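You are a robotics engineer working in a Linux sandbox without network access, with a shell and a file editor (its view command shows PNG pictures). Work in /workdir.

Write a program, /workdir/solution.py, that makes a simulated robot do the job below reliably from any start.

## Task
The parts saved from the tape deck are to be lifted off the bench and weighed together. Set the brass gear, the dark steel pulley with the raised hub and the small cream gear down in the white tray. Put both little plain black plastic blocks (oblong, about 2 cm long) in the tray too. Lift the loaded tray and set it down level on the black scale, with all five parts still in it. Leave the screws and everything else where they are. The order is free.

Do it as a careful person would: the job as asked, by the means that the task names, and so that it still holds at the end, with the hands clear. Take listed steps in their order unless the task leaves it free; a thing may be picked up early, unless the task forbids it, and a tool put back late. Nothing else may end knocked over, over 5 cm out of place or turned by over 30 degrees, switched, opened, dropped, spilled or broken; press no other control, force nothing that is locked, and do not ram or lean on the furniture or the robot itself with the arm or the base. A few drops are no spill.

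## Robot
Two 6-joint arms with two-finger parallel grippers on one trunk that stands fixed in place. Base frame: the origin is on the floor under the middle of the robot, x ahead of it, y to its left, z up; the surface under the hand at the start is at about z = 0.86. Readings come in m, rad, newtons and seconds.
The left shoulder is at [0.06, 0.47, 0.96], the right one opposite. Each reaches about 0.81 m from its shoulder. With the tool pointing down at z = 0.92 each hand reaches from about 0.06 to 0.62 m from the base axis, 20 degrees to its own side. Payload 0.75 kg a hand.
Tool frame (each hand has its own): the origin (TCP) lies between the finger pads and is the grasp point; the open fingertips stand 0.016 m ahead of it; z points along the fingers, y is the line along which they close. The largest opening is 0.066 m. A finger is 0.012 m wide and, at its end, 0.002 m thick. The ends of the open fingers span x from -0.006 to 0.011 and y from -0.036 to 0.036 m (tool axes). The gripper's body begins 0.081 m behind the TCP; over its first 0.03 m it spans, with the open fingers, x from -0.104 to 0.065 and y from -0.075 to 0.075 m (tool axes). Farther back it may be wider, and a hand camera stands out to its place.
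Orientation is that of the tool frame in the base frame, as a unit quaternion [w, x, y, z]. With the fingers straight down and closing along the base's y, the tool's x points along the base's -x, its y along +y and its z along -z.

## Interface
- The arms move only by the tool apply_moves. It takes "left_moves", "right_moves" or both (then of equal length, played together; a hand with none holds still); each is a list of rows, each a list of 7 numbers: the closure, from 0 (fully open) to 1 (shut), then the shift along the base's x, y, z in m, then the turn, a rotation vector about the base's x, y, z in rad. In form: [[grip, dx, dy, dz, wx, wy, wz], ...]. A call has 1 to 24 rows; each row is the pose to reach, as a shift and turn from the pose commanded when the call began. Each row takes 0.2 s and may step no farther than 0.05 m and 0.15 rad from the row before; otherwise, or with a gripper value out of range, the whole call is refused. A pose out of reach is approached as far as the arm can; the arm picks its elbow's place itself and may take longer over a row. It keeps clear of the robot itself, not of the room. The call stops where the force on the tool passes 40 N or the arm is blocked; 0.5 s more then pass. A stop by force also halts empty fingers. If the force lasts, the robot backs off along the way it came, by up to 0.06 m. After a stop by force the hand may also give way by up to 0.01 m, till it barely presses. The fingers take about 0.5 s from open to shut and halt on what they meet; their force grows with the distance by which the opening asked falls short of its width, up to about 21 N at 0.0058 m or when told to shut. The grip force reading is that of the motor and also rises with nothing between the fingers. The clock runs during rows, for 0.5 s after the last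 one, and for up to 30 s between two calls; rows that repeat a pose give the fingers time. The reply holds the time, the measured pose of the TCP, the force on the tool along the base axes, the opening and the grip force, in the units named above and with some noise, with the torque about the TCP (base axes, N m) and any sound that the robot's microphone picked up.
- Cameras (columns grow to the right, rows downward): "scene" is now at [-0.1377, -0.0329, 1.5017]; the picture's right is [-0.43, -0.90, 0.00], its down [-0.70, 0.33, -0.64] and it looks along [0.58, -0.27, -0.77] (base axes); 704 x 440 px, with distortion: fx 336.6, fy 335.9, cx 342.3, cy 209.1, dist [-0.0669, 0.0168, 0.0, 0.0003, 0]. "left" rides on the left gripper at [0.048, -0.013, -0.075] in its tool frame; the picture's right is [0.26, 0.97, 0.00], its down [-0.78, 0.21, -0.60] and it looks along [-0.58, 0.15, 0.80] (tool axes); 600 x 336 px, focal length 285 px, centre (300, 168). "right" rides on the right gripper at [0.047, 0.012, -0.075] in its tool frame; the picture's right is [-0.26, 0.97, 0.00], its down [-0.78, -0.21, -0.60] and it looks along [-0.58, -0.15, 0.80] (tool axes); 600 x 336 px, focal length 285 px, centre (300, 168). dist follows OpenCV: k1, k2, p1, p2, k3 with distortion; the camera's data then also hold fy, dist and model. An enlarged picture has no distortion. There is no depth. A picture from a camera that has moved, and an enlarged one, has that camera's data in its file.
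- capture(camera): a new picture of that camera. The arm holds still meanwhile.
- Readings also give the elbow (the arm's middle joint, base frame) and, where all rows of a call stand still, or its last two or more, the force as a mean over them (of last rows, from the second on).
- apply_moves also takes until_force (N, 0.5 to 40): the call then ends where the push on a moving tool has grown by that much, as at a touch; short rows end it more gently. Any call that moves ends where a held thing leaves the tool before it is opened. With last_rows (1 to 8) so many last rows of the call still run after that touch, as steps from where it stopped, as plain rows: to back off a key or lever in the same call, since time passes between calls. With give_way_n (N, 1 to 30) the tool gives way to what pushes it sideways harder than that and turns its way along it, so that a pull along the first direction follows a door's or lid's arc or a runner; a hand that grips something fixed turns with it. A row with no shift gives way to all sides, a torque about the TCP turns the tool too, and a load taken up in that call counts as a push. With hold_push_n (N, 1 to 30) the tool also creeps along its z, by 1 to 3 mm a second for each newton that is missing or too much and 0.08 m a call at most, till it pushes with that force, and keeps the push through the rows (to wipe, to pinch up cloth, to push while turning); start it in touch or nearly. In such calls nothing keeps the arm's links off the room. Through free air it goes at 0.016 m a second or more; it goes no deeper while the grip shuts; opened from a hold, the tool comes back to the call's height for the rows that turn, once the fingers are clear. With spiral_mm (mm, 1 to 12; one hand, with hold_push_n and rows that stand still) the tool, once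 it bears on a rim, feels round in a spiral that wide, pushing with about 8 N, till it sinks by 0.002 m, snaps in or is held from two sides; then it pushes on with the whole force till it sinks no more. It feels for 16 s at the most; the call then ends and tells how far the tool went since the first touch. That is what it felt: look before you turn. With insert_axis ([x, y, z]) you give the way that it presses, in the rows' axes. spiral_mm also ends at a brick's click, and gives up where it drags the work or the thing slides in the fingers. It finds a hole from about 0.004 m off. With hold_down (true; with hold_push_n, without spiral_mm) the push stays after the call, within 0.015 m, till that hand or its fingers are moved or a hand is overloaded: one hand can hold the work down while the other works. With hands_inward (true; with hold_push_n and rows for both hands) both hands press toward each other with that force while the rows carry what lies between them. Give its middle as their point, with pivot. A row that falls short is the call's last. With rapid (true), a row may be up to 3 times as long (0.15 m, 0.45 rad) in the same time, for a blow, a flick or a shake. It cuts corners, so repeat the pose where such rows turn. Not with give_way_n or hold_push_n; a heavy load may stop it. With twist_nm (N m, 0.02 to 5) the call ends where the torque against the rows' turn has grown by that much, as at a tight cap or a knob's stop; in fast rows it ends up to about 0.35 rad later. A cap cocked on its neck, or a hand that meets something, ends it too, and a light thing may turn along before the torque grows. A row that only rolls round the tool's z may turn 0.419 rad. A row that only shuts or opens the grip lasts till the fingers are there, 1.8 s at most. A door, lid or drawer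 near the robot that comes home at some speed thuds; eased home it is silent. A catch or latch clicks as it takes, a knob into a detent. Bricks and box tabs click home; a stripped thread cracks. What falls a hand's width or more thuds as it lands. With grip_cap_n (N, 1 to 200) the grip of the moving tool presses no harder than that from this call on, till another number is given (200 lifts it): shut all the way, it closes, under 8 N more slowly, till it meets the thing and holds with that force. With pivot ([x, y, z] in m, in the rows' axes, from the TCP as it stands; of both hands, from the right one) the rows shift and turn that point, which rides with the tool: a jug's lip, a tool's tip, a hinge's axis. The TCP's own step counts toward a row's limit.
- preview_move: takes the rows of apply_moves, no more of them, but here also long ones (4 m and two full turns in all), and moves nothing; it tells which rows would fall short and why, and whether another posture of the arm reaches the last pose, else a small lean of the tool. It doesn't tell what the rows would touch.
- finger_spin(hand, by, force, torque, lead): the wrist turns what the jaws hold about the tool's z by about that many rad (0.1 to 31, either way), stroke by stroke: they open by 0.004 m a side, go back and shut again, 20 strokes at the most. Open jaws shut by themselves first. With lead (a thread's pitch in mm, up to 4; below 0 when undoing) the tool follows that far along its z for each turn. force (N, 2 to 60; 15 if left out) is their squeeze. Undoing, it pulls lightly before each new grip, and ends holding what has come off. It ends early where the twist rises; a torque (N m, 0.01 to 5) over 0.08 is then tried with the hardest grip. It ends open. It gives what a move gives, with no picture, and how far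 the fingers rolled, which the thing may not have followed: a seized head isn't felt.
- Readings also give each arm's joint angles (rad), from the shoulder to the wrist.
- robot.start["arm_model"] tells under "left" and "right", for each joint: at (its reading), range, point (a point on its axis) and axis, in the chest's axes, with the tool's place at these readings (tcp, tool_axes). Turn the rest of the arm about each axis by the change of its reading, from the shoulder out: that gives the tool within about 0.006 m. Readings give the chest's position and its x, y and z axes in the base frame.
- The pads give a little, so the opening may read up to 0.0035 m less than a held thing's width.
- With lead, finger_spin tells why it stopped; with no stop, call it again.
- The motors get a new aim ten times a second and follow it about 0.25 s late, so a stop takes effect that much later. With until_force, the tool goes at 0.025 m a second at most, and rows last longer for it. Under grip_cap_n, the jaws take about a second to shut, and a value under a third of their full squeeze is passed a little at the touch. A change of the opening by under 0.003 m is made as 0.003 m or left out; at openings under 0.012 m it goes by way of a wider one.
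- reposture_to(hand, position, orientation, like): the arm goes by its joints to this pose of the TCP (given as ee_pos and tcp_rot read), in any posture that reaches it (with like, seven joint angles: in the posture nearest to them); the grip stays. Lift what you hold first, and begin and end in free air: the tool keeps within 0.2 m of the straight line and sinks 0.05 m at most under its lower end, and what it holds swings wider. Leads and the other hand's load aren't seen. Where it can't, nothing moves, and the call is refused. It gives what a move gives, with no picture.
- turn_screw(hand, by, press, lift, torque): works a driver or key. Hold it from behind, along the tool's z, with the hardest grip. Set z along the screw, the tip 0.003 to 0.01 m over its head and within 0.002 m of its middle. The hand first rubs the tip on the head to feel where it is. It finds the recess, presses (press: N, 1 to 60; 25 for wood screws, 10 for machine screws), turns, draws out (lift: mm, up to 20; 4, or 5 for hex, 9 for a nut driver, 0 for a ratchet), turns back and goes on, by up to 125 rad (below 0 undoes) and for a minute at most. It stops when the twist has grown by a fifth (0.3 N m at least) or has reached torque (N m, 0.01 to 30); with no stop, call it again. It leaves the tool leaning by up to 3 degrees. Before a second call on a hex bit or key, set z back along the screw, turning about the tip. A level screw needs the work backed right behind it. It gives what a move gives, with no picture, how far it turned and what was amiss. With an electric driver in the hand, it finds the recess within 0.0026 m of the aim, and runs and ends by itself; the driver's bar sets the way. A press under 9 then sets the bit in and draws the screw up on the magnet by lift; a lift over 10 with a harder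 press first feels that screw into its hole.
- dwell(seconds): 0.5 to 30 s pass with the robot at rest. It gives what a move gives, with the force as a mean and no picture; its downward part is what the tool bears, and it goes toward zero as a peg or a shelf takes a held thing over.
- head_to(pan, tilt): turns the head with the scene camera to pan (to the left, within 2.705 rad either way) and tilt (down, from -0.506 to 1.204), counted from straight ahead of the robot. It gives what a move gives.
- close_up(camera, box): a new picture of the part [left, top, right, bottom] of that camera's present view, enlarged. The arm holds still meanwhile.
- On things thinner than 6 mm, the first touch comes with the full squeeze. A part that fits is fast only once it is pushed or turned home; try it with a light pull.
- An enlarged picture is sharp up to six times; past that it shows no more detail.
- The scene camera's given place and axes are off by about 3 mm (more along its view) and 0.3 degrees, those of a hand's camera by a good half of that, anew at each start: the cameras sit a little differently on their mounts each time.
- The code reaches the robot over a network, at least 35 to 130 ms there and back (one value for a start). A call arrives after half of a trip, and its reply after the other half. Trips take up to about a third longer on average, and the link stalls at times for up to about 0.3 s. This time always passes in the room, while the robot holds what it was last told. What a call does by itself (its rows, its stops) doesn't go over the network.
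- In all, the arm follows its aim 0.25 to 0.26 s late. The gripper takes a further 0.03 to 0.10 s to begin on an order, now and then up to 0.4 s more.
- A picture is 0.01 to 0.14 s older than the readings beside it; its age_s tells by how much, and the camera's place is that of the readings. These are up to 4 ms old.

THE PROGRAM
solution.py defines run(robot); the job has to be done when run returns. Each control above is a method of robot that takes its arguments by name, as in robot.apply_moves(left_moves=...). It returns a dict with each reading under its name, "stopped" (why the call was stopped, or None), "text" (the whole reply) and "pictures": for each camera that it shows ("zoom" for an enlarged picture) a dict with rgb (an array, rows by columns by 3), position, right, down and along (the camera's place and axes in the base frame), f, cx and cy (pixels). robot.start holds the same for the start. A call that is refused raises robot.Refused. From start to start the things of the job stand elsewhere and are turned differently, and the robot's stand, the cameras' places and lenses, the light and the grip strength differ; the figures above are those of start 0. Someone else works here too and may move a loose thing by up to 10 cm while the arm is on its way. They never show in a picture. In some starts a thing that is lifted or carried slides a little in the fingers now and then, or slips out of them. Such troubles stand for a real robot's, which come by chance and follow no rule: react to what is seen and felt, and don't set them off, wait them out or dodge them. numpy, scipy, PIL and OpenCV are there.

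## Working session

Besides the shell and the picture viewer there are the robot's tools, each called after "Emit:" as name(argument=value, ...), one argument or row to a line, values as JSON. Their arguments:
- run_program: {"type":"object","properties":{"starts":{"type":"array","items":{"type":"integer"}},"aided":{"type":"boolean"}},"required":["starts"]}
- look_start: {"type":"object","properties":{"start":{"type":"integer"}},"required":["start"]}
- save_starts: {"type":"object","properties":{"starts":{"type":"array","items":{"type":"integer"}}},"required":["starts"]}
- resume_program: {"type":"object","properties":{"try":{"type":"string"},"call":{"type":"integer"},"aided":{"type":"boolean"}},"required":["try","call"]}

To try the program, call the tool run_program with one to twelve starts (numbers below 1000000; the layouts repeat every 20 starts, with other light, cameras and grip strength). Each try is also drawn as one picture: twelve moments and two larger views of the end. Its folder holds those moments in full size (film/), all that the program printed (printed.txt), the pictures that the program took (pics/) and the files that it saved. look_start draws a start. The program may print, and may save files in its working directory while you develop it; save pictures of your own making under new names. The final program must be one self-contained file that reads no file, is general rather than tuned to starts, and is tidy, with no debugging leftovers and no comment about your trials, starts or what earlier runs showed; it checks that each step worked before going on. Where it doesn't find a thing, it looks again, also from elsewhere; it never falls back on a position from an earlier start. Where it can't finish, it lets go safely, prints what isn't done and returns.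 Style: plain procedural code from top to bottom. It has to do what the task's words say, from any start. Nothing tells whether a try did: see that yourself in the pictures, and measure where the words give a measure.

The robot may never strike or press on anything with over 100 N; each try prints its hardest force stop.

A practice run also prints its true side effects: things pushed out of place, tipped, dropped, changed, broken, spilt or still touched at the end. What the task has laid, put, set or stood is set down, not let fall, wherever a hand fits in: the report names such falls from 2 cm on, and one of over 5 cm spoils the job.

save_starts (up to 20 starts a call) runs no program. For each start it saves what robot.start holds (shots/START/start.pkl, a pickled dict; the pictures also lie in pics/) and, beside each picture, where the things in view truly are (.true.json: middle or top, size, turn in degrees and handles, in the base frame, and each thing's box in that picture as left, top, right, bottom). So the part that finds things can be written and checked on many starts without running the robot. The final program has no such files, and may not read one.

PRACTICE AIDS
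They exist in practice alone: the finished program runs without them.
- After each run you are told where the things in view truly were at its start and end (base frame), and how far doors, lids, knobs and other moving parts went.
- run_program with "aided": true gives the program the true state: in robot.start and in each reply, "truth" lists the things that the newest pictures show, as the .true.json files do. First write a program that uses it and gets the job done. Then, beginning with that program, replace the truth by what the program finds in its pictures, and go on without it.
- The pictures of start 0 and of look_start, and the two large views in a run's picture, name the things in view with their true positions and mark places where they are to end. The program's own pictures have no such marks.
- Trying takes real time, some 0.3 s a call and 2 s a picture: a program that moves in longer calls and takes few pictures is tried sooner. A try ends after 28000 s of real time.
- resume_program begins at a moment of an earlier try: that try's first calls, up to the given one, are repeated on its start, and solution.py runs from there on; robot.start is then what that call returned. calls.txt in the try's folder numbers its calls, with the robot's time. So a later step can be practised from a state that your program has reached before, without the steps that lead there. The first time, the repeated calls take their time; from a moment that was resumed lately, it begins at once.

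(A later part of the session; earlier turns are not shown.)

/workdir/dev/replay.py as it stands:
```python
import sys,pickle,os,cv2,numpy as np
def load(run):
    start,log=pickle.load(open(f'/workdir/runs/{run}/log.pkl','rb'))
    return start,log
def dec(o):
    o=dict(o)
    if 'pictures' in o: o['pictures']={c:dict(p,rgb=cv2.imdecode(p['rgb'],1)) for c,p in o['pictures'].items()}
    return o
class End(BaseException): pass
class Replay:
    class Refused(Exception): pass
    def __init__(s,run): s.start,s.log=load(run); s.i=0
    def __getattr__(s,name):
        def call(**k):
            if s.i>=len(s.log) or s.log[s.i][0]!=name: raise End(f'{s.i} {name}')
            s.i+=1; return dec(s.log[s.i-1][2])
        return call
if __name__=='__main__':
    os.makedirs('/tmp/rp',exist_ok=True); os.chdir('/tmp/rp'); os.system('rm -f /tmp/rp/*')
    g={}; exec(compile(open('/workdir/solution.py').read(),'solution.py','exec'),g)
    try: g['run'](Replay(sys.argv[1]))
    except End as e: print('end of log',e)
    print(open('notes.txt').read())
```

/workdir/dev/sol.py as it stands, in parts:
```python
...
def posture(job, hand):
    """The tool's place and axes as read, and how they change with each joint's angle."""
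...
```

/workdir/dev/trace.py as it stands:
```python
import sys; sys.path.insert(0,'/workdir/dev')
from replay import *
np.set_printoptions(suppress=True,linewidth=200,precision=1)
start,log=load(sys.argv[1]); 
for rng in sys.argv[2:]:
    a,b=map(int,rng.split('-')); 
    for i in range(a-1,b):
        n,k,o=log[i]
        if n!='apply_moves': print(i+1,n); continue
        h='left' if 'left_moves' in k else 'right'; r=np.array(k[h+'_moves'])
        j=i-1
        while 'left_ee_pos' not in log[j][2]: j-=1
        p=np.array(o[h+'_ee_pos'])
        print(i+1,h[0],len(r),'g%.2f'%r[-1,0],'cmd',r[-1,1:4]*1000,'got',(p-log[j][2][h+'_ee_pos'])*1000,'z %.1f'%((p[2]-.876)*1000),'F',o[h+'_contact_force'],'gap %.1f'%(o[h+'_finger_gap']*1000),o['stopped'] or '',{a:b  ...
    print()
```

Emit:
run_program(
  starts=[1,2,3,7],
  aided=true,
)

```text
start 1: the program ran to its end; ended at 330 s after 322 calls; force stops 0; side effects: none; picture: runs/008_start1/film.png
truly, at the start (base frame, m): brass gear middle [0.31, 0.111, 0.866], turned -105.0 degrees; drip tray top [0.315, -0.078, 0.863], turned 64.0 degrees; drive pulley middle [0.331, 0.198, 0.867], turned -48.0 degrees; nylon pinion middle [0.414, 0.158, 0.866], turned -29.0 degrees; catch block middle [0.605, -0.127, 0.864], turned 126.0 degrees; drip tray middle [0.315, -0.078, 0.868], turned 64.0 degrees; catch block middle [0.423, 0.072, 0.864], turned 33.0 degrees; parts scale middle [0.302, -0.329, 0.869], turned 159.0 degrees; parts scale tare button middle [0.282, -0.229, 0.879], slid to -0.0 (shut 0.0, open 0.002); wire basket middle [0.38, 0.35, 0.894], turned -90.0 degrees; push rivet middle [0.524, -0.144, 0.863], turned -37.0 degrees; 2.5 x 6 mm flange screw middle [0.522, -0.078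, 0.864], turned -89.0 degrees; thin panel nut middle [0.539, -0.148, 0.861], turned -72.0 degrees; 4.5 x 6 mm washer screw middle [0.547, -0.117, 0.866], turned -127.0 degrees; stripped tape transport middle [0.515, 0.05, 0.868], turned -87.0 degrees; 3.5 x 8 mm mushroom head screw middle [0.549, -0.153, 0.863], turned -58.0 degrees
truly, at the end (base frame, m): brass gear middle [0.249, -0.336, 0.888], turned 157.0 degrees; drip tray top [0.291, -0.341, 0.881], turned -21.0 degrees; drive pulley middle [0.331, -0.347, 0.889], turned 170.0 degrees; nylon pinion middle [0.287, -0.344, 0.888], turned -178.0 degrees; catch block middle [0.267, -0.297, 0.886], turned 148.0 degrees; drip tray middle [0.291, -0.341, 0.886], turned -21.0 degrees; catch block middle [0.315, -0.393, 0.886], turned -104.0 degrees; parts scale middle [0.302, -0.329, 0.869], turned 159.0 degrees; wire basket middle [0.38, 0.35, 0.894], turned -90.0 degrees; felt oil applicator middle [0.28, -0.71, 0.886], turned -90.0 degrees; bath start key middle [0.498, 0.515, 0.901], slid to -0.0 (shut 0.0, open 0.002); jug of deionised water middle [0.34, 0.77, 0.994], turned 0.0 degrees; bath timer middle [0.492, 0.61, 0.895], turned to 0.0 degrees (shut -45.0, open 45.0); bath lid middle [0.568, 0.56, 0.992], turned to -0.0 degrees (shut 0.0, open 100.0); input selector middle [0.525, -0.57, 0.891], turned to -55.0 degrees (shut -55.0, open 55.0); parts scale tare button middle [0.282, -0.229, 0.879], slid to -0.0 (shut 0.0, open 0.002)
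truly, parts that move: parts scale tare button slides from 0 (shut) to 2 (open) mm: -0 at the start, -0 to -0 on the way, -0 at the end; bath start key slides from 0 (shut) to 2 (open) mm: -0 at the start, -0 to -0 on the way, -0 at the end; bath timer turns from -45 (shut) to 45 (open) degrees: 0 at the start, 0 to 0 on the way, 0 at the end; bath lid turns from 0 (shut) to 100 (open) degrees: -0 at the start, -0 to -0 on the way, -0 at the end; input selector turns from -55 (shut) to 55 (open) degrees: -55 at the start, -55 to -55 on the way, -55 at the end; volume knob turns from -135 (shut) to 135 (open) degrees: -135 at the start, -135 to -135 on the way, -135 at the end; test key slides from 0 (shut) to 2 (open) mm: -0 at the start, -0 to -0 on the way, -0 at the end; joint yoke turns from -40 (shut) to 40 (open) degrees: 2.2 at the start, 2.2 to 2.2 on the way, 2.2 at the end

start 2: the program ran to its end; ended at 580 s after 576 calls; force stops 22, the hardest at 57 N; side effects: none; picture: runs/008_start2/film.png
truly, at the start (base frame, m): brass gear middle [0.227, 0.067, 0.866], turned 97.0 degrees; drip tray top [0.275, -0.103, 0.863], turned -178.0 degrees; drive pulley middle [0.313, 0.233, 0.867], turned -157.0 degrees; nylon pinion middle [0.43, 0.105, 0.866], turned 25.0 degrees; catch block middle [0.476, -0.164, 0.864], turned 37.0 degrees; drip tray middle [0.275, -0.103, 0.868], turned -178.0 degrees; catch block middle [0.407, -0.064, 0.864], turned 48.0 degrees; parts scale middle [0.288, -0.329, 0.869], turned -25.0 degrees; thin panel nut middle [0.539, -0.148, 0.861], turned -72.0 degrees; stripped tape transport middle [0.515, 0.05, 0.868], turned -87.0 degrees; 4.5 x 6 mm washer screw middle [0.547, -0.117, 0.866],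 turned -127.0 degrees; universal joint middle [0.556, -0.141, 0.867], turned 86.0 degrees; 3.5 x 4 mm flange screw middle [0.548, -0.103, 0.864], turned -90.0 degrees; 5 x 6 mm washer screw middle [0.553, -0.108, 0.865], turned -167.0 degrees; parts scale tare button middle [0.301, -0.43, 0.879], slid to -0.0 (shut 0.0, open 0.002); joint yoke middle [0.569, -0.147, 0.867], turned to 2.2 degrees (shut -40.0, open 40.0)
truly, at the end (base frame, m): brass gear middle [0.248, -0.313, 0.888], turned 19.0 degrees; drip tray top [0.285, -0.318, 0.881], turned 155.0 degrees; drive pulley middle [0.31, -0.307, 0.889], turned 138.0 degrees; nylon pinion middle [0.309, -0.359, 0.888], turned -25.0 degrees; catch block middle [0.476, -0.164, 0.864], turned 37.0 degrees; drip tray middle [0.285, -0.318, 0.886], turned 155.0 degrees; catch block middle [0.266, -0.269, 0.886], turned 60.0 degrees; parts scale middle [0.288, -0.329, 0.869], turned -25.0 degrees; parts scale tare button middle [0.301, -0.43, 0.879], slid to -0.0 (shut 0.0, open 0.002); wire basket middle [0.38, 0.35, 0.894], turned -90.0 degrees; felt oil applicator middle [0.28, -0.71, 0.886], turned -90.0 degrees; bath start key middle [0.498, 0.515, 0.901], slid to -0.0 (shut 0.0, open 0.002); jug of deionised water middle [0.34, 0.77, 0.994], turned 0.0 degrees; bath lid middle [0.568, 0.56, 0.992], turned to -0.0 degrees (shut 0.0, open 100.0); bath timer middle [0.492, 0.61, 0.895], turned to 0.0 degrees (shut -45.0, open 45.0); input selector middle [0.525, -0.57, 0.891], turned to -55.0 degrees (shut -55.0, open 55.0)
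truly, parts that move: parts scale tare button slides from 0 (shut) to 2 (open) mm: -0 at the start, -0 to -0 on the way, -0 at the end; joint yoke turns from -40 (shut) to 40 (open) degrees: 2.2 at the start, 2.2 to 2.2 on the way, 2.2 at the end; bath lid turns from 0 (shut) to 100 (open) degrees: -0 at the start, -0 to -0 on the way, -0 at the end; input selector turns from -55 (shut) to 55 (open) degrees: -55 at the start, -55 to -55 on the way, -55 at the end; volume knob turns from -135 (shut) to 135 (open) degrees: -135 at the start, -135 to -135 on the way, -135 at the end; bath start key slides from 0 (shut) to 2 (open) mm: -0 at the start, -0 to -0 on the way, -0 at the end; bath timer turns from -45 (shut) to 45 (open) degrees: 0 at the start, 0 to 0 on the way, 0 at the end; test key slides from 0 (shut) to 2 (open) mm: -0 at the start, -0 to -0 on the way, -0 at the end

start 3: the program ran to its end; ended at 281 s after 304 calls; force stops 0; side effects: none; picture: runs/008_start3/film.png
truly, at the start (base frame, m): brass gear middle [0.225, 0.084, 0.866], turned 123.0 degrees; drip tray top [0.285, -0.058, 0.863], turned -19.0 degrees; drive pulley middle [0.331, 0.113, 0.867], turned 126.0 degrees; nylon pinion middle [0.409, 0.097, 0.866], turned -120.0 degrees; catch block middle [0.445, -0.055, 0.864], turned 106.0 degrees; drip tray middle [0.285, -0.058, 0.868], turned -19.0 degrees; catch block middle [0.413, 0.177, 0.864], turned 161.0 degrees; parts scale middle [0.294, -0.288, 0.869], turned -75.0 degrees; stripped tape transport middle [0.515, 0.1, 0.868], turned -87.0 degrees; parts scale tare button middle [0.225, -0.363, 0.879], slid to -0.0 (shut 0.0, open 0.002); wire basket middle [0.38, 0.4, 0.894], turned -90.0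 degrees; thin panel nut middle [0.539, -0.098, 0.861], turned -72.0 degrees; universal joint middle [0.556, -0.091, 0.867], turned 86.0 degrees; 4.5 x 6 mm washer screw middle [0.547, -0.067, 0.866], turned -127.0 degrees; 5 x 6 mm washer screw middle [0.553, -0.058, 0.865], turned -167.0 degrees; joint yoke middle [0.569, -0.097, 0.867], turned to 2.2 degrees (shut -40.0, open 40.0)
truly, at the end (base frame, m): brass gear middle [0.326, -0.324, 0.888], turned 91.0 degrees; drip tray top [0.309, -0.284, 0.881], turned -76.0 degrees; drive pulley middle [0.296, -0.249, 0.889], turned 93.0 degrees; nylon pinion middle [0.316, -0.284, 0.888], turned -178.0 degrees; catch block middle [0.33, -0.238, 0.886], turned 8.0 degrees; drip tray middle [0.309, -0.284, 0.886], turned -76.0 degrees; catch block middle [0.279, -0.345, 0.886], turned 14.0 degrees; parts scale middle [0.294, -0.288, 0.869], turned -75.0 degrees; parts scale tare button middle [0.225, -0.363, 0.879], slid to -0.0 (shut 0.0, open 0.002); felt oil applicator middle [0.28, -0.66, 0.886], turned -90.0 degrees; wire basket middle [0.38, 0.4, 0.894], turned -90.0 degrees; bath start key middle [0.498, 0.565, 0.901], slid to -0.0 (shut 0.0, open 0.002); flat screwdriver middle [0.475, -0.63, 0.875], turned -87.0 degrees; tin of oiled felt middle [0.38, -0.705, 0.866], turned -90.0 degrees; input selector middle [0.525, -0.52, 0.891], turned to -55.0 degrees (shut -55.0, open 55.0); volume knob middle [0.525, -0.585, 0.891], turned to -135.0 degrees (shut -135.0, open 135.0)
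truly, parts that move: parts scale tare button slides from 0 (shut) to 2 (open) mm: -0 at the start, -0 to -0 on the way, -0 at the end; joint yoke turns from -40 (shut) to 40 (open) degrees: 2.2 at the start, 2.2 to 2.2 on the way, 2.2 at the end; bath start key slides from 0 (shut) to 2 (open) mm: -0 at the start, -0 to -0 on the way, -0 at the end; bath lid turns from 0 (shut) to 100 (open) degrees: -0 at the start, -0 to -0 on the way, -0 at the end; bath timer turns from -45 (shut) to 45 (open) degrees: 0 at the start, 0 to 0 on the way, 0 at the end; input selector turns from -55 (shut) to 55 (open) degrees: -55 at the start, -55 to -55 on the way, -55 at the end; volume knob turns from -135 (shut) to 135 (open) degrees: -135 at the start, -135 to -135 on the way, -135 at the end

start 7: the program ran to its end; ended at 340 s after 365 calls; force stops 0; side effects: none; picture: runs/008_start7/film.png
truly, at the start (base frame, m): brass gear middle [0.261, 0.229, 0.866], turned 52.0 degrees; drip tray top [0.279, -0.071, 0.863], turned 151.0 degrees; drive pulley middle [0.337, 0.224, 0.867], turned -36.0 degrees; nylon pinion middle [0.427, -0.011, 0.866], turned 171.0 degrees; catch block middle [0.458, -0.136, 0.864], turned 102.0 degrees; drip tray middle [0.279, -0.071, 0.868], turned 151.0 degrees; catch block middle [0.419, 0.05, 0.864], turned 141.0 degrees; parts scale middle [0.29, -0.352, 0.869], turned 15.0 degrees; stripped tape transport middle [0.515, 0.05, 0.868], turned -87.0 degrees; 3 x 10 mm flange screw middle [0.535, -0.173, 0.863], turned 41.0 degrees; thin panel nut middle [0.539, -0.148, 0.861], turned -72.0 degrees; parts scale tare button middle [0.365, -0.421, 0.879], slid to -0.0 (shut 0.0, open 0.002); 4.5 x 6 mm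 washer screw middle [0.547, -0.117, 0.866], turned -127.0 degrees; universal joint middle [0.556, -0.141, 0.867], turned 86.0 degrees; 5 x 6 mm washer screw middle [0.553, -0.108, 0.865], turned -167.0 degrees; joint yoke middle [0.569, -0.147, 0.867], turned to 2.2 degrees (shut -40.0, open 40.0)
truly, at the end (base frame, m): brass gear middle [0.31, -0.322, 0.888], turned 61.0 degrees; drip tray top [0.284, -0.336, 0.881], turned -165.0 degrees; drive pulley middle [0.244, -0.355, 0.889], turned -3.0 degrees; nylon pinion middle [0.292, -0.35, 0.888], turned 144.0 degrees; catch block middle [0.237, -0.305, 0.886], turned 110.0 degrees; drip tray middle [0.284, -0.336, 0.886], turned -165.0 degrees; catch block middle [0.344, -0.354, 0.886], turned 141.0 degrees; parts scale middle [0.29, -0.352, 0.869], turned 15.0 degrees; parts scale tare button middle [0.365, -0.421, 0.879], slid to -0.0 (shut 0.0, open 0.002); wire basket middle [0.38, 0.35, 0.894], turned -90.0 degrees; felt oil applicator middle [0.28, -0.71, 0.886], turned -90.0 degrees; bath start key middle [0.498, 0.515, 0.901], slid to -0.0 (shut 0.0, open 0.002); bath lid middle [0.568, 0.56, 0.992], turned to -0.0 degrees (shut 0.0, open 100.0); bath timer middle [0.492, 0.61, 0.895], turned to 0.0 degrees (shut -45.0, open 45.0); input selector middle [0.525, -0.57, 0.891], turned to -55.0 degrees (shut -55.0, open 55.0); flat screwdriver middle [0.475, -0.68, 0.875], turned -87.0 degrees
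truly, parts that move: parts scale tare button slides from 0 (shut) to 2 (open) mm: -0 at the start, -0 to -0 on the way, -0 at the end; joint yoke turns from -40 (shut) to 40 (open) degrees: 2.2 at the start, 2.2 to 2.2 on the way, 2.2 at the end; bath start key slides from 0 (shut) to 2 (open) mm: -0 at the start, -0 to -0 on the way, -0 at the end; bath lid turns from 0 (shut) to 100 (open) degrees: -0 at the start, -0 to -0 on the way, -0 at the end; input selector turns from -55 (shut) to 55 (open) degrees: -55 at the start, -55 to -55 on the way, -55 at the end; volume knob turns from -135 (shut) to 135 (open) degrees: -135 at the start, -135 to -135 on the way, -135 at the end; bath timer turns from -45 (shut) to 45 (open) degrees: 0 at the start, 0 to 0 on the way, 0 at the end
```

```bash
cd /workdir; for d in runs/008_*; do echo == $d; grep -v -e '] tray 0\|] tray \[0.[2-4]' -e plan $d/notes.txt | cut -c1-150 | awk '/survey/{if($0~last&&0)next} {print}' | head -70; done
```

```text
== runs/008_start1
[12] tray [ 0.309 -0.078  0.86 ] 64.03 0.9688
[12] survey pulley 0.325 0.196, gear 0.303 0.110, pinion 0.406 0.156, block 0.415 0.072, block 0.593 -0.125,
[18] calib left [ 0.138  0.067  0.193  0.356  0.775 -0.12 ] [-0.889  0.222  2.778] 217
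[26] tray [ 0.309 -0.078  0.86 ] 64.03 0.9844
[26] survey pulley 0.325 0.196, gear 0.303 0.110, pinion 0.406 0.156, block 0.415 0.072, block 0.593 -0.125,
[26] transfer left [ 0.324  0.196  0.86  -0.804  0.2    0.   ] [ 0.318 -0.038  0.864 -1.8    0.2   -0.   ]
[30] sight pulley [0.703 1.969 0.   ] 0.9844 0.7121
[38] sight pulley [0.563 0.    0.   ] 0.8125 0.6599
[38] down [-1.37   0.12  -0.099] [-0.272  0.021 -0.042] [-9.1, 6.6, 9.7]
[39] gap 0.0378 0.039
[57] set [ 0.4  0.1 11.6] [-0.101  0.868  1.176] [-5.4, 10.7, -0.9]
[72] tray [ 0.309 -0.078  0.86 ] 64.03 0.9844
[72] survey gear 0.303 0.110, pinion 0.406 0.156, block 0.415 0.072, block 0.593 -0.125,
[78] calib right [ 1.975 -0.033 -0.389 -3.192  1.566  1.458] [-0.222 -2.222  2.222] 238
[86] tray [ 0.309 -0.078  0.86 ] 64.03 0.9688
[86] survey gear 0.303 0.110, pinion 0.406 0.156, block 0.415 0.072, block 0.593 -0.125,
[86] transfer right [0.304 0.11  0.86  1.173 0.35  0.   ] [ 0.3   -0.117  0.864  0.974  0.35   0.   ]
[91] sight gear [-5.2  1.4  0. ] 0.6875 0.5253
[104] sight gear [-0.141 -0.422  0.   ] 0.5781 0.486
[104] down [0.105 0.49  0.918] [ 0.02   0.517 -0.061] [-3.2, -4.6, 4.8]
[105] gap 0.0364 0.036
[115] tray [-0.    -0.297  0.   ] 0.7812 True
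[121] set [-1.97  -1.946  2.133] [-0.13   0.515 -0.216] [-5.6, -7.7, 2.9]
[134] tray [ 0.31  -0.079  0.86 ] 64.7 0.9844
[134] survey pinion 0.406 0.156, block 0.415 0.072, block 0.593 -0.125,
[134] transfer left [ 0.406  0.156  0.86  -0.737  0.35   0.   ] [ 0.31  -0.079  0.864 -1.844  0.35  -0.   ]
[138] sight pinion [0.    1.828 0.   ] 0.8438 0.6838
[147] sight pinion [0.281 0.281 0.   ] 0.7344 0.6291
[147] down [ 0.234  1.84  -0.283] [0.216 0.538 0.013] [-5.5, 2.6, 6.6]
[148] gap 0.0244 0.025
[169] set [ 1.  -2.6 11.5] [-0.394  1.16   1.319] [0.7, -0.5, 2.4]
[184] tray [ 0.31  -0.079  0.86 ] 64.77 0.9844
[184] survey block 0.415 0.072, block 0.593 -0.125,
[184] transfer left [0.416 0.072 0.86  0.143 0.5   0.   ] [ 0.359 -0.058  0.864 -0.355  0.5    0.   ]
[188] sight block [ 0.984 -0.422  0.   ] 0.8438 0.7224
[198] sight block [-0.281 -0.281  0.   ] 0.8594 0.6924
[198] down [-0.895 -0.696  0.292] [ 0.218  0.095 -0.138] [-9.5, 15.9, 2.3]
[199] gap 0.007 0.0095
[208] tray [-0.391  0.781  0.   ] 0.6875 True
[221] set [ 0.637 -0.692  0.427] [ 0.361 -0.255 -0.479] [0.6, -3.7, 5.2]
[236] tray [ 0.31  -0.079  0.86 ] 64.77 1
[236] survey block 0.594 -0.125,
[236] transfer right [ 0.594 -0.125  0.86   0.723  0.5    0.   ] [ 0.26  -0.099  0.864  2.475  0.5    0.   ]
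[241] sight block [3.9 4.6 0. ] 0.9688 0.6684
[247] sight block [-0.    -0.141  0.   ] 0.6719 0.5534
[247] down [ 1.77  -2.407  3.894] [ 0.017  0.933 -0.652] [-0.3, -1.4, 6.6]
[248] gap 0.016 0.0165
[262] tray [-0.094 -0.102  0.   ] 0.8438 True
[271] set [-0.864  0.015  1.317] [-0.129  0.128 -0.395] [-3.8, -5.1, 8.1]
[285] tray [ 0.307 -0.081  0.86 ] 65.03 1
[285] survey 
[285] weigh [ 0.36  -0.106  0.864  1.135  0.     0.   ] [ 0.267 -0.392  0.882 -0.37   0.     0.   ]
[289] hover 
[294] down [-1.94  -0.527  1.513] [0.062 0.294 0.091] [1.3, 0.4, 3.5]
[296] gap 0.0022
[300] lifted 0.0022
[301] lifted 
[309] over 0.0022
[310] over 
[316] down [-3.272 -1.34   3.368] [-0.112 -0.179  0.45 ] [1.2, -0.1, 6.8]
[322] end 
== runs/008_start2
[12] tray [ 0.272 -0.1    0.86 ] 2.081 1
[12] survey pulley 0.309 0.234, gear 0.223 0.068, pinion 0.425 0.107, block 0.402 -0.061, block 0.530 -0.550,
[19] calib left [-1.018 -0.391  0.608  1.866  1.644 -2.193] [ 0.    -0.667  0.778] 172
[27] tray [ 0.272 -0.1    0.86 ] 2.081 1
[27] survey pulley 0.309 0.234, gear 0.223 0.068, pinion 0.425 0.107, block 0.402 -0.061, block 0.530 -0.550,
[27] transfer left [ 0.309  0.234  0.86  -0.51   0.2    0.   ] [ 0.292 -0.082  0.864 -1.173  0.2    0.   ]
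[31] sight pulley [-2.391  1.828  0.   ] 1 0.754
[38] sight pulley [0.281 0.141 0.   ] 0.9531 0.6747
[38] down [-0.349  1.116  0.233] [0.235 0.255 0.219] [-2.7, 4.2, 9.9]
[39] gap 0.0381 0.039
[49] tray [-5.2 -0.1  0. ] 0.7344 True
[58] set [-0.8  0.1 12.9] [ 0.11   1.449 -0.021] [-1.7, 5.2, 2.6]
[73] tray [ 0.272 -0.1    0.86 ] 2.081 1
[73] survey gear 0.223 0.068, pinion 0.425 0.107, block 0.402 -0.061, block 0.530 -0.550,
[80] calib right [ 1.   0.2 -0.1  0.2 -0.3  7.1] [ 1.111 -1.778 -3.111] 217
[88] tray [ 0.272 -0.1    0.86 ] 2.081 1
[88] survey gear 0.223 0.068, pinion 0.425 0.107, block 0.402 -0.061, block 0.530 -0.550,
[88] transfer right [0.222 0.068 0.86  1.278 0.2   0.   ] [ 0.233 -0.111  0.864  0.423  0.2   -0.   ]
[93] sight gear [-4.1  0.8  0. ] 0.7656 0.5087
[100] sight gear [-0.703  0.     0.   ] 0.5781 0.4073
[100] down [ 1.36  -1.699 -1.017] [-0.488 -0.099  0.177] [2.7, 7.9, 7.8]
[101] gap 0.0362 0.036
[110] tray [ 0.781 -0.391  0.   ] 0.625 True
[118] set [ 0.078 -2.375  0.098] [-0.165 -0.14  -0.153] [-6.1, -12.4, 0.9]
[131] tray [ 0.273 -0.102  0.86 ] 2.551 1
[131] survey pinion 0.425 0.107, block 0.402 -0.061, block 0.530 -0.616,
[131] transfer left [ 0.425  0.107  0.86  -0.783  0.5    0.   ] [ 0.314 -0.128  0.864 -1.169  0.5    0.   ]
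[135] sight pinion [-0.984  3.234  0.   ] 1 0.7241
[142] sight pinion [ 0.562 -0.563  0.   ] 1 0.7279
[142] down [ 0.232 -0.09   0.651] [-0.007  0.38   0.166] [-7.0, 6.5, 6.5]
[143] gap 0.0246 0.025
[165] set [ 0.  -1.3  7.7] [ 0.148  1.236 -0.036] [-1.7, 2.6, 0.8]
[180] tray [ 0.273 -0.102  0.86 ] 2.551 1
[180] survey block 0.402 -0.061, block 0.530 -0.616,
[180] transfer right [ 0.402 -0.061  0.86   0.723  0.     0.   ] [ 0.231 -0.068  0.864  1.518  0.     0.   ]
[184] sight block [-1.4  4.2  0. ] 0.8281 0.5771
[194] sight block [-0.563  0.     0.   ] 0.8125 0.5775
[194] down [0.9 2.8 4.8] [-0.011  0.808 -0.129] [2.9, 1.4, 4.7]
[209] sight block [-0.141 -0.141  0.   ] 0.7969 0.5503
[209] down [-2.245 -2.758 -1.566] [ 0.37  -0.42   0.173] [-9.6, -11.8, 1.6]
[210] gap 0.007 0.0095
[218] tray [  1.5 -41.5   0. ] 0.4844 True
[227] set [-1.998 -1.722  1.037] [ 0.264  0.689 -0.287] [-2.4, -6.0, 6.2]
[240] tray [ 0.273 -0.102  0.86 ] 2.551 1
[240] survey block 0.530 -0.550, block 0.530 -0.616,
[240] transfer right [ 0.53  -0.55   0.86   1.258  0.     0.   ] [ 0.231 -0.068  0.864  1.518  0.     0.   ]
[244] STOPPED stopped in row 2 (right hand): the force on the tool passed its limit at 49 N (the readings are from after the stop); the commanded pose
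[245] sight block [-0.563  0.     0.   ] 0.5 0.37
[246] STOPPED stopped in row 3 (right hand): the force on the tool passed its limit at 46 N (the readings are from after the stop); the commanded pose
[253] sight block [-0.281 -0.844  0.   ] 0.5156 0.3917
[253] down [ 7.5 -2.2 58.7] [-1.7  0.1 -5.7] [-26.4, 4.4, 18.3]
[258] STOPPED stopped in row 3 (right hand): the force on the tool passed its limit at 40 N (the readings are from after the stop); the commanded pose
[265] sight block [-0.3 -7.6  0. ] 0.5781 0.424
[265] down [10.2 -1.9 58.2] [ 0.1  0.2 -7.2] [-22.0, 4.9, 17.7]
[270] STOPPED stopped in row 3 (right hand): the force on the tool passed its limit at 40 N (the readings are from after the stop); the commanded pose
[277] sight block [2.  9.6 0. ] 0.5312 0.4089
[277] down [10.5  2.  58.1] [ 0.5  0.7 -7.3] [-15.9, 2.5, 22.5]
[292] tray [ 0.273 -0.102  0.86 ] 2.551 1
[292] survey block 0.530 -0.550, block 0.530 -0.616,
[292] transfer right [ 0.53  -0.55   0.86   1.258  0.     0.   ] [ 0.231 -0.068  0.864  1.518  0.     0.   ]
[296] STOPPED stopped in row 2 (right hand): the force on the tool passed its limit at 55 N (the readings are from after the stop); the commanded pose
[297] sight block [3.094 2.25  0.   ] 0.5781 0.4247
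[298] STOPPED stopped in row 17 (right hand): the force on the tool passed its limit at 45 N (the readings are from after the stop); the commanded pos
[305] sight block [10.4 -6.8  0. ] 0.5 0.3836
[305] down [ 7.5  2.4 59.8] [ 8.7  3.9 -3.7] [-18.7, 2.6, 22.5]
[309] STOPPED stopped in row 7 (right hand): the force on the tool passed its limit at 40 N (the readings are from after the stop); the commanded pose
[316] sight block [-1.406 -0.844  0.   ] 0.5 0.3347
[316] down [ 1.5  4.6 61.4] [ 2.   5.5 -2.5] [-23.0, 3.1, 17.5]
[322] STOPPED stopped in row 3 (right hand): the force on the tool passed its limit at 41 N (the readings are from after the stop); the commanded pose
[329] sight block [-4.8 -3.4  0. ] 0.375 0.3272
== runs/008_start3
[12] tray [ 0.284 -0.058  0.86 ] 160.9 1
[12] survey pulley 0.329 0.114, gear 0.222 0.084, pinion 0.409 0.097, block 0.444 -0.055, block 0.412 0.177,
[19] calib left [ 0.422  0.239 -0.407 -1.388  0.213  0.206] [-2.556 -2.556  2.222] 210
[27] tray [ 0.284 -0.058  0.86 ] 160.9 1
[27] survey pulley 0.329 0.114, gear 0.222 0.084, pinion 0.409 0.097, block 0.444 -0.055, block 0.412 0.177,
[27] transfer left [ 0.329  0.114  0.86  -0.923  0.     0.   ] [ 0.246 -0.045  0.864 -0.524  0.     0.   ]
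[31] sight pulley [ 1.969 -1.406  0.   ] 0.9219 0.6012
[38] sight pulley [ 0.562 -0.563  0.   ] 0.7812 0.5542
[38] down [-0.542  1.134 -0.151] [-0.163 -0.117  0.066] [-10.5, 12.7, 5.1]
[39] gap 0.0376 0.039
[47] tray [-5.5  2.   0. ] 0.5938 True
[56] set [-0.7 -2.2 16.3] [-0.408  1.341 -1.266] [-0.2, 2.2, 1.9]
[70] tray [ 0.284 -0.058  0.86 ] 160.9 1
[70] survey gear 0.222 0.084, pinion 0.409 0.097, block 0.444 -0.055, block 0.412 0.177,
[70] transfer left [ 0.222  0.084  0.86  -1.173  0.2    0.   ] [ 0.325 -0.063  0.864 -0.76   0.2    0.   ]
[74] sight gear [1.828 0.281 0.   ] 0.6875 0.4183
[81] sight gear [-0.703 -0.422  0.   ] 0.7031 0.4083
[81] down [-1.9   -0.919  1.064] [-0.077  0.483 -0.249] [-0.9, 1.4, 6.2]
[82] gap 0.0364 0.036
[90] tray [-5.5  2.   0. ] 0.7969 True
[98] set [ 1.4 -0.3  8.1] [ 0.331  1.037 -0.197] [-1.2, 3.4, -6.1]
[112] tray [ 0.284 -0.058  0.86 ] 160.9 1
[112] survey pinion 0.409 0.097, block 0.444 -0.055, block 0.412 0.177,
[112] transfer left [ 0.409  0.097  0.86  -0.069  0.2    0.   ] [ 0.287 -0.05   0.864 -0.109  0.2    0.   ]
[116] sight pinion [ 0.422 -0.141  0.   ] 1 0.7657
[123] sight pinion [0.141 0.141 0.   ] 0.875 0.6714
[123] down [0.051 1.952 0.773] [ 0.413 -0.209 -0.117] [-8.3, 9.6, 4.3]
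[124] gap 0.0244 0.025
[133] tray [-6.6  2.3  0. ] 0.7031 True
[147] set [0.153 0.129 0.126] [ 0.157  0.015 -0.376] [0.0, 1.4, 4.2]
[162] tray [ 0.284 -0.056  0.86 ] 160.7 1
[162] survey block 0.444 -0.055, block 0.412 0.177,
[169] calib right [ 0.8 -0.6  0.8  1.  -1.8  7.2] [ 1.667 -1.778 -2.111] 170
[177] tray [ 0.284 -0.056  0.86 ] 160.7 1
[177] survey block 0.444 -0.055, block 0.412 0.177,
[177] transfer right [ 0.444 -0.055  0.86   1.776  0.2    0.   ] [ 0.258 -0.008  0.864  1.166  0.2    0.   ]
[181] sight block [-0.4  7.   0. ] 0.8906 0.602
[187] sight block [0.281 1.406 0.   ] 0.7344 0.5456
[187] down [-0.306 -0.023  2.74 ] [ 0.561  0.299 -0.441] [-12.3, -14.8, 3.2]
[188] gap 0.0084 0.0095
[197] tray [-0.094 -0.391  0.   ] 0.6406 True
[206] set [-3.228 -1.66   1.969] [-0.288  0.087 -0.1  ] [-5.5, -13.6, 3.0]
[220] tray [ 0.28  -0.054  0.86 ] 160.9 1
[220] survey block 0.412 0.177,
[220] transfer left [ 0.412  0.177  0.86  -0.268  0.5    0.   ] [ 0.316 -0.104  0.864 -1.852  0.5   -0.   ]
[224] sight block [ 0.562 -0.281  0.   ] 0.8281 0.6533
[231] sight block [0.422 0.    0.   ] 0.8125 0.5766
[231] down [-0.998  1.402  1.685] [ 0.148  0.096 -0.189] [0.4, -2.3, 11.0]
[232] gap 0.0084 0.0095
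[243] tray [0.    0.391 0.   ] 0.8125 True
[249] set [-1.453 -1.573  0.482] [-0.481  0.328  0.102] [-13.6, 24.2, 1.1]
[264] tray [ 0.28  -0.054  0.86 ] 160.9 1
[264] survey 
[264] weigh [ 0.261 -0.11   0.864  2.809  0.     0.   ] [ 0.245 -0.297  0.882  1.832  0.     0.   ]
[269] hover 
[275] down [-0.436 -1.321  0.891] [-0.295 -0.119 -0.175] [-0.3, 0.0, 3.4]
[277] gap 0.002
[281] lifted 0.002
[282] lifted 
[288] over 0.002
[289] over 
[298] down [-1.305 -3.653 -0.614] [-0.596 -0.153  0.349] [-7.0, -6.2, 11.0]
[304] end 
== runs/008_start7
[12] tray [ 0.277 -0.065  0.86 ] 151.4 1
[12] survey pulley 0.333 0.230, gear 0.258 0.234, pinion 0.423 -0.004, block 0.415 0.056, block 0.455 -0.128,
[18] calib left [-1.108 -0.706  1.154  0.86   1.213 -1.878] [ 1.111 -1.778 -2.111] 218
[26] tray [ 0.277 -0.065  0.86 ] 151.4 1
[26] survey pulley 0.333 0.230, gear 0.258 0.234, pinion 0.423 -0.004, block 0.415 0.056, block 0.455 -0.128,
[26] transfer left [ 0.333  0.23   0.86  -0.721  0.     0.   ] [ 0.238 -0.054  0.864 -0.894  0.     0.   ]
[30] sight pulley [-2.531  1.125  0.   ] 0.9844 0.7314
[38] sight pulley [0.141 0.281 0.   ] 0.9219 0.6888
[38] down [-1.493  0.765 -0.837] [-0.175 -0.276  0.154] [-2.3, 4.2, 6.5]
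[39] gap 0.0378 0.039
[49] tray [-4.7  1.6  0. ] 0.5625 True
[60] set [-1.842  1.211  3.575] [ 0.021  0.45  -0.161] [-0.2, -1.4, 4.8]
[75] tray [ 0.277 -0.065  0.86 ] 151.4 1
[75] survey gear 0.258 0.234, pinion 0.423 -0.004, block 0.415 0.056, block 0.455 -0.128,
[75] transfer left [ 0.258  0.234  0.86  -0.874  0.2    0.   ] [ 0.308 -0.071  0.864 -1.492  0.2   -0.   ]
[79] sight gear [-3.094  1.828  0.   ] 0.9062 0.5672
[87] sight gear [-0.562  0.984  0.   ] 0.7344 0.5062
[87] down [-1.121  0.49  -0.613] [-0.257  0.334  0.032] [-6.7, 6.8, 6.5]
[88] gap 0.0365 0.036
[98] tray [-4.7  2.3  0. ] 0.7188 True
[106] set [ 1.  -0.7 14.9] [-0.294  1.289  0.583] [-5.9, 12.7, -0.9]
[121] tray [ 0.277 -0.065  0.86 ] 151.4 1
[121] survey pinion 0.423 -0.004, block 0.415 0.056, block 0.455 -0.128,
[127] calib right [ 1.162  0.403 -0.224 -1.616 -0.31   0.563] [-0.556 -1.333  2.667] 188
[135] tray [ 0.277 -0.065  0.86 ] 151.4 1
[135] survey pinion 0.423 -0.004, block 0.415 0.056, block 0.455 -0.128,
[135] transfer right [ 0.424 -0.004  0.86   0.908  0.2    0.   ] [ 0.268 -0.081  0.864 -0.32   0.2   -0.   ]
[139] sight pinion [-2.25  -1.687  0.   ] 0.8594 0.4816
[150] sight pinion [-0.281  0.141  0.   ] 0.7812 0.5219
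[150] down [ 2.2  1.1 16.8] [-0.071  1.975 -0.2  ] [0.8, 0.0, 4.9]
[159] sight pinion [0. 0. 0.] 0.7188 0.5179
[159] down [-0.   0.   9.3] [ 0.026  1.048 -0.023] [3.6, 4.4, 5.3]
[174] sight pinion [-0.422 -0.703  0.   ] 0.5781 0.446
[174] down [-0.206  0.062  0.342] [-0.017  0.123 -0.091] [2.2, 1.8, 6.4]
[175] gap 0.0243 0.025
[186] tray [-4.7  2.3  0. ] 0.7031 True
[194] set [ 1.029 -0.159  2.259] [-0.067  0.031  0.453] [-2.5, -4.8, 3.5]
[207] tray [ 0.277 -0.065  0.86 ] 151.4 1
[207] survey block 0.415 0.056, block 0.455 -0.128,
[207] transfer left [ 0.415  0.056  0.86  -0.33   0.5    0.   ] [ 0.308 -0.112  0.864 -1.518  0.5   -0.   ]
[211] sight block [-0.422  1.828  0.   ] 0.8281 0.6846
[223] sight block [-0.422  0.281  0.   ] 0.7969 0.6271
[223] down [ 2.4 -2.8 13.3] [ 0.476  1.718 -0.997] [-0.7, 2.9, 4.4]
[235] sight block [-0.281  0.422  0.   ] 0.7188 0.5656
[235] down [-1.63  -0.496  0.663] [-0.667  0.055 -0.068] [-4.8, 7.4, 3.9]
[236] gap 0.007 0.0095
[247] tray [-4.7  2.3  0. ] 0.7344 True
[258] set [ 0.7 -1.9  9. ] [-0.26   1.205  0.603] [2.0, -7.1, 4.6]
[273] tray [ 0.277 -0.065  0.86 ] 151.4 1
[273] survey block 0.455 -0.128,
[273] transfer right [ 0.454 -0.128  0.86   1.651  0.     0.   ] [ 0.259 -0.014  0.864  1.159  0.     0.   ]
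[277] sight block [ 1.828 -2.109  0.   ] 0.5781 0.447
[284] sight block [-0.281 -0.281  0.   ] 0.5625 0.4451
[284] down [-1.309 -1.075 -1.249] [-0.125  0.358  0.189] [-1.6, -0.7, 4.6]
[285] gap 0.008 0.0095
[294] tray [0. 0. 0.] 0.7969 True
[305] set [ 0.097 -0.189  0.172] [ 0.046  0.3   -0.163] [-7.8, -16.1, 2.0]
[319] tray [ 0.277 -0.065  0.86 ] 151.4 1
[319] survey 
[319] weigh [ 0.305 -0.013  0.864 -0.499  0.     0.   ] [ 0.27  -0.273  0.882  0.257  0.     0.   ]
[324] hover 
[336] down [-1.963 -1.335  1.735] [ 0.069 -0.268 -0.152] [-4.1, -6.7, 3.0]
[338] gap 0.0019
[343] lifted 0.0019
[344] lifted 
[351] over 0.0019
[352] over 
[359] down [ 0.042 -1.657  1.743] [0.212 0.193 0.178] [0.7, -0.3, 6.0]
[365] end 
```

```bash
cd /workdir; python3 dev/trace.py 008_start1 51-57 | cut -c1-120; python3 dev/trace.py 008_start3 50-56 93-98 | cut -c1-120; python3 dev/trace.py 008_start7 142-149 | cut -c1-120; python3 - <<'E'
import cv2
a=cv2.imread('/workdir/runs/008_start2/m012.jpg'); cv2.imwrite('/tmp/t.png',a[100:420,480:1160])
E
ls -l --time-style=full-iso runs/008_start*/log.pkl runs/008_start*/solution.py | cut -c20-
```

```text
51 l 1 g1.00 cmd [ 1.6 -1.9 10.1] got [ 1.5 -2.   9.9] z 22.5 F [0.9, -0.5, -7.2] gap 37.8  
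52 l 1 g1.00 cmd [-0.3  0.5 -5. ] got [ 1.  -1.2  1.2] z 23.7 F [3.1, -4.3, -5.3] gap 37.8  
53 l 1 g1.00 cmd [-0.3  0.5 -5. ] got [-0.2  0.6 -0.8] z 22.9 F [2.8, -3.8, -2.4] gap 37.8  
54 l 1 g1.00 cmd [-0.3  0.5 -5. ] got [ 0.5 -0.5 -0.7] z 22.2 F [5.4, -10.9, -1.6] gap 37.8  
55 l 1 g1.00 cmd [-0.3  0.5 -5. ] got [-1.   1.3 -0.5] z 21.7 F [-1.8, 3.1, -2.2] gap 37.8  
56 l 1 g1.00 cmd [-0.3  0.5 -5. ] got [-0.3  0.4 -2.9] z 18.8 F [-0.5, 0.7, -0.7] gap 37.8  
57 l 1 g1.00 cmd [-0.3  0.5 -5. ] got [-0.5  1.  -0.4] z 18.4 F [-5.4, 10.7, -0.9] gap 37.8  

50 l 1 g1.00 cmd [ 0.8 -0.7  9.7] got [-0.2 -0.2  5.1] z 15.7 F [0.2, 1.4, -9.2] gap 37.6  
51 l 1 g1.00 cmd [ 1.  -0.5  4.6] got [ 0.5 -0.4  4. ] z 19.7 F [0.2, -1.0, -7.8] gap 37.6  
52 l 1 g1.00 cmd [-0.2  0.5 -5. ] got [ 0.4 -1.   0.8] z 20.5 F [10.0, -27.3, 0.4] gap 37.6  
53 l 1 g1.00 cmd [-0.2  0.5 -5. ] got [-1.   0.8  0. ] z 20.5 F [-2.8, 9.3, -5.9] gap 37.6  
54 l 1 g1.00 cmd [-0.2  0.5 -5. ] got [ 0.1 -0.3  0.2] z 20.7 F [4.9, -9.9, 1.3] gap 37.6  
55 l 1 g1.00 cmd [-0.2  0.5 -5. ] got [-0.2 -0.2  0. ] z 20.7 F [-3.2, 9.5, -2.1] gap 37.6  
56 l 1 g1.00 cmd [-0.2  0.5 -5. ] got [0.  0.1 0. ] z 20.7 F [-0.2, 2.2, 1.9] gap 37.6  

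93 l 1 g1.00 cmd [-0.4 -1.1 10.8] got [-1.9  1.3  0.9] z 10.7 F [-3.3, 5.7, -5.6] gap 36.4  
94 l 1 g1.00 cmd [ 1.4 -2.4  9.9] got [ 1.3 -2.6  4.6] z 15.3 F [2.7, -5.1, -4.9] gap 36.4  
95 l 1 g1.00 cmd [0.2 0.1 5.3] got [0.9 0.1 0.8] z 16.1 F [4.8, -9.7, -6.0] gap 36.4  
96 l 1 g1.00 cmd [-0.2  0.5 -5. ] got [ 0.8 -0.7  0.3] z 16.4 F [15.7, -28.2, 0.5] gap 36.4  
97 l 1 g1.00 cmd [-0.2  0.5 -5. ] got [-0.6  1.  -3.6] z 12.8 F [11.8, -23.4, -0.9] gap 36.4  
98 l 1 g1.00 cmd [-0.3  0.5 -5. ] got [-0.2  0.8 -0.1] z 12.7 F [-1.2, 3.4, -6.1] gap 36.4  

142 r 1 g0.29 cmd [-0.1  0.5 10.1] got [-0.5 -1.5  5.7] z 14.9 F [0.2, -0.3, -9.8] gap 47.0  
143 r 1 g0.29 cmd [0.3 2.  4.4] got [1.6 1.3 6. ] z 20.9 F [3.3, 4.4, -6.3] gap 47.0  
144 r 1 g0.29 cmd [-0.3 -0.4 -5. ] got [0.4 1.4 0.1] z 21.0 F [10.5, 12.2, -3.3] gap 47.0  
145 r 1 g0.29 cmd [-0.3 -0.4 -5. ] got [ 0.4 -0.2  0. ] z 21.0 F [14.2, 16.6, -0.1] gap 47.0  
146 r 1 g0.29 cmd [-0.3 -0.4 -5. ] got [-0.4 -0.2 -0.7] z 20.3 F [3.2, 3.6, -1.5] gap 47.0  
147 r 1 g0.29 cmd [-0.3 -0.4 -5. ] got [-0.6 -0.8 -0.2] z 20.1 F [-1.7, -4.5, -0.2] gap 47.0  
148 r 1 g0.29 cmd [-0.3 -0.4 -5. ] got [-0.4 -0.4 -0.1] z 20.0 F [-13.2, -17.7, -2.8] gap 47.0  
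149 r 1 g0.29 cmd [-0.3 -0.4 -5. ] got [0.5 0.7 0.2] z 20.2 F [0.8, 0.0, 4.9] gap 47.0  

agent 37367070 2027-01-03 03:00:39.350883864 +0000 runs/008_start1/log.pkl
agent    43467 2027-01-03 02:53:22.253962991 +0000 runs/008_start1/solution.py
agent 69826379 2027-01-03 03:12:38.302910141 +0000 runs/008_start2/log.pkl
agent    43467 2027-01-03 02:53:22.143310218 +0000 runs/008_start2/solution.py
agent 36990972 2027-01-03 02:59:55.446882260 +0000 runs/008_start3/log.pkl
agent    43467 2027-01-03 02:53:22.095197811 +0000 runs/008_start3/solution.py
agent 41253558 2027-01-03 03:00:41.010883925 +0000 runs/008_start7/log.pkl
agent    43467 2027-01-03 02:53:21.871007564 +0000 runs/008_start7/solution.py
```

View /tmp/t.png

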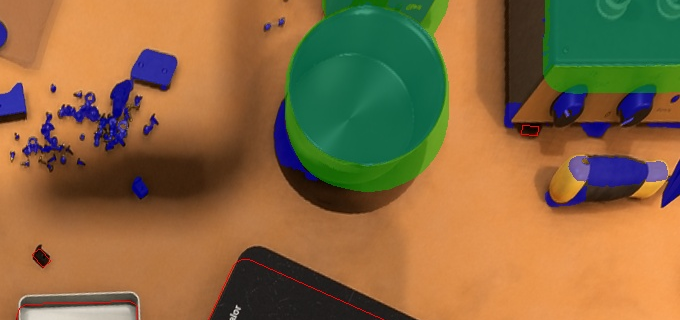

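```bash
cd /workdir; cat > /tmp/j.py <<'E'
import sys; sys.path.insert(0,'/workdir/dev')
from replay import *
exec(open('/workdir/dev/sol.py').read())
np.set_printoptions(suppress=True,linewidth=200,precision=1)
start,log=load(sys.argv[1])
for rng in sys.argv[2:]:
  a,b=map(int,rng.split('-')); prev=None
  for i in range(a-1,b):
    n,k,o=log[i]
    if n!='apply_moves': continue
    h='left' if 'left_moves' in k else 'right'; r=np.array(k[h+'_moves'])
    J=posture({'now':o,'model':start['arm_model']},h)['jacobian']
    tau=J.T@np.r_[o[h+'_contact_force'],o[h+'_moment']]
    q=np.delete(o[h+'_joint angles'],2)
    if prev is not None: print(i+1,'dqcmd',(np.linalg.solve(J,r[-1,1:])*1000)[[1,2,4]],'dq',((q-prev)*1000)[[1,2,4]],'tau',np.round(tau[[1,2,4]],2).tolist(),'z %.1f'%((o[h+'_ee_pos'][2]-.876)*1000),'t %.1f'%o['t'])
    prev=q
  print()
E
python3 /tmp/j.py 008_start3 45-60 30-37
```

```text
46 dqcmd [ 171.7 -327.3  160.5] dq [ 157. -288.  143.] tau [3.26, 6.85, 5.05] z 34.9 t 41.1
48 dqcmd [-21.2  88.8 -99.9] dq [  7.  70. -87.] tau [-2.37, -5.41, -3.88] z 10.3 t 42.1
49 dqcmd [-30.9  23.4 -13.6] dq [-14.  24. -16.] tau [-1.66, -7.15, -5.81] z 10.6 t 43.1
50 dqcmd [-17.   -1.3   2.7] dq [-12.   5.  -1.] tau [4.81, 2.74, -0.04] z 15.7 t 43.8
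51 dqcmd [-6.1 -4.1  2.9] dq [-6. -3.  3.] tau [4.16, 2.04, -0.23] z 19.7 t 44.6
52 dqcmd [ 9.  0. -0.] dq [-3.  2. -7.] tau [-1.73, -6.86, -5.48] z 20.5 t 45.3
53 dqcmd [ 9.1  0.  -0. ] dq [0. 0. 4.] tau [3.57, 3.85, 1.68] z 20.5 t 46.1
54 dqcmd [9.1 0.  0. ] dq [0. 0. 0.] tau [-1.11, -2.76, -1.9] z 20.7 t 46.9
55 dqcmd [ 9.1 -0.   0. ] dq [0. 0. 0.] tau [1.64, 2.92, 1.87] z 20.7 t 47.6
56 dqcmd [ 9.1  0.  -0. ] dq [0. 0. 0.] tau [-0.56, 0.29, 0.76] z 20.7 t 48.4
57 dqcmd [ 0.  0. -0.] dq [0. 0. 0.] tau [-0.95, 0.05, 0.7] z 20.7 t 49.5
58 dqcmd [-34.5  -0.1   0.1] dq [ 0. -2.  5.] tau [3.89, 3.41, 1.1] z 21.0 t 50.9
59 dqcmd [-31.8  -3.7   1.5] dq [-16. -14.   8.] tau [4.76, 2.67, -0.06] z 34.2 t 52.3
60 dqcmd [-100.  -115.1  230.7] dq [-125.  -73.  199.] tau [4.19, 2.53, -0.01] z 122.7 t 53.6

32 dqcmd [ 10.8  43.2 -90. ] dq [  9.  42. -85.] tau [-2.58, -2.06, -0.17] z 16.1 t 27.8
33 dqcmd [11.3 -0.3  0.1] dq [10.  5. -9.] tau [-2.82, -2.49, -0.35] z 10.1 t 28.6
34 dqcmd [11.3 -0.3  0.1] dq [16.  2.  5.] tau [0.15, 3.1, 1.92] z 3.2 t 29.3
35 dqcmd [ 4.5 -0.   0. ] dq [4. 0. 0.] tau [-0.63, 1.45, 1.52] z 1.4 t 30.1
36 dqcmd [ 4.5 -0.   0. ] dq [ 3.  0. -1.] tau [-1.53, 1.15, 1.69] z 0.0 t 30.8
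37 dqcmd [ 4.5 -0.   0. ] dq [ 2. -4.  3.] tau [-1.18, 3.81, 3.02] z -0.1 t 31.6
```

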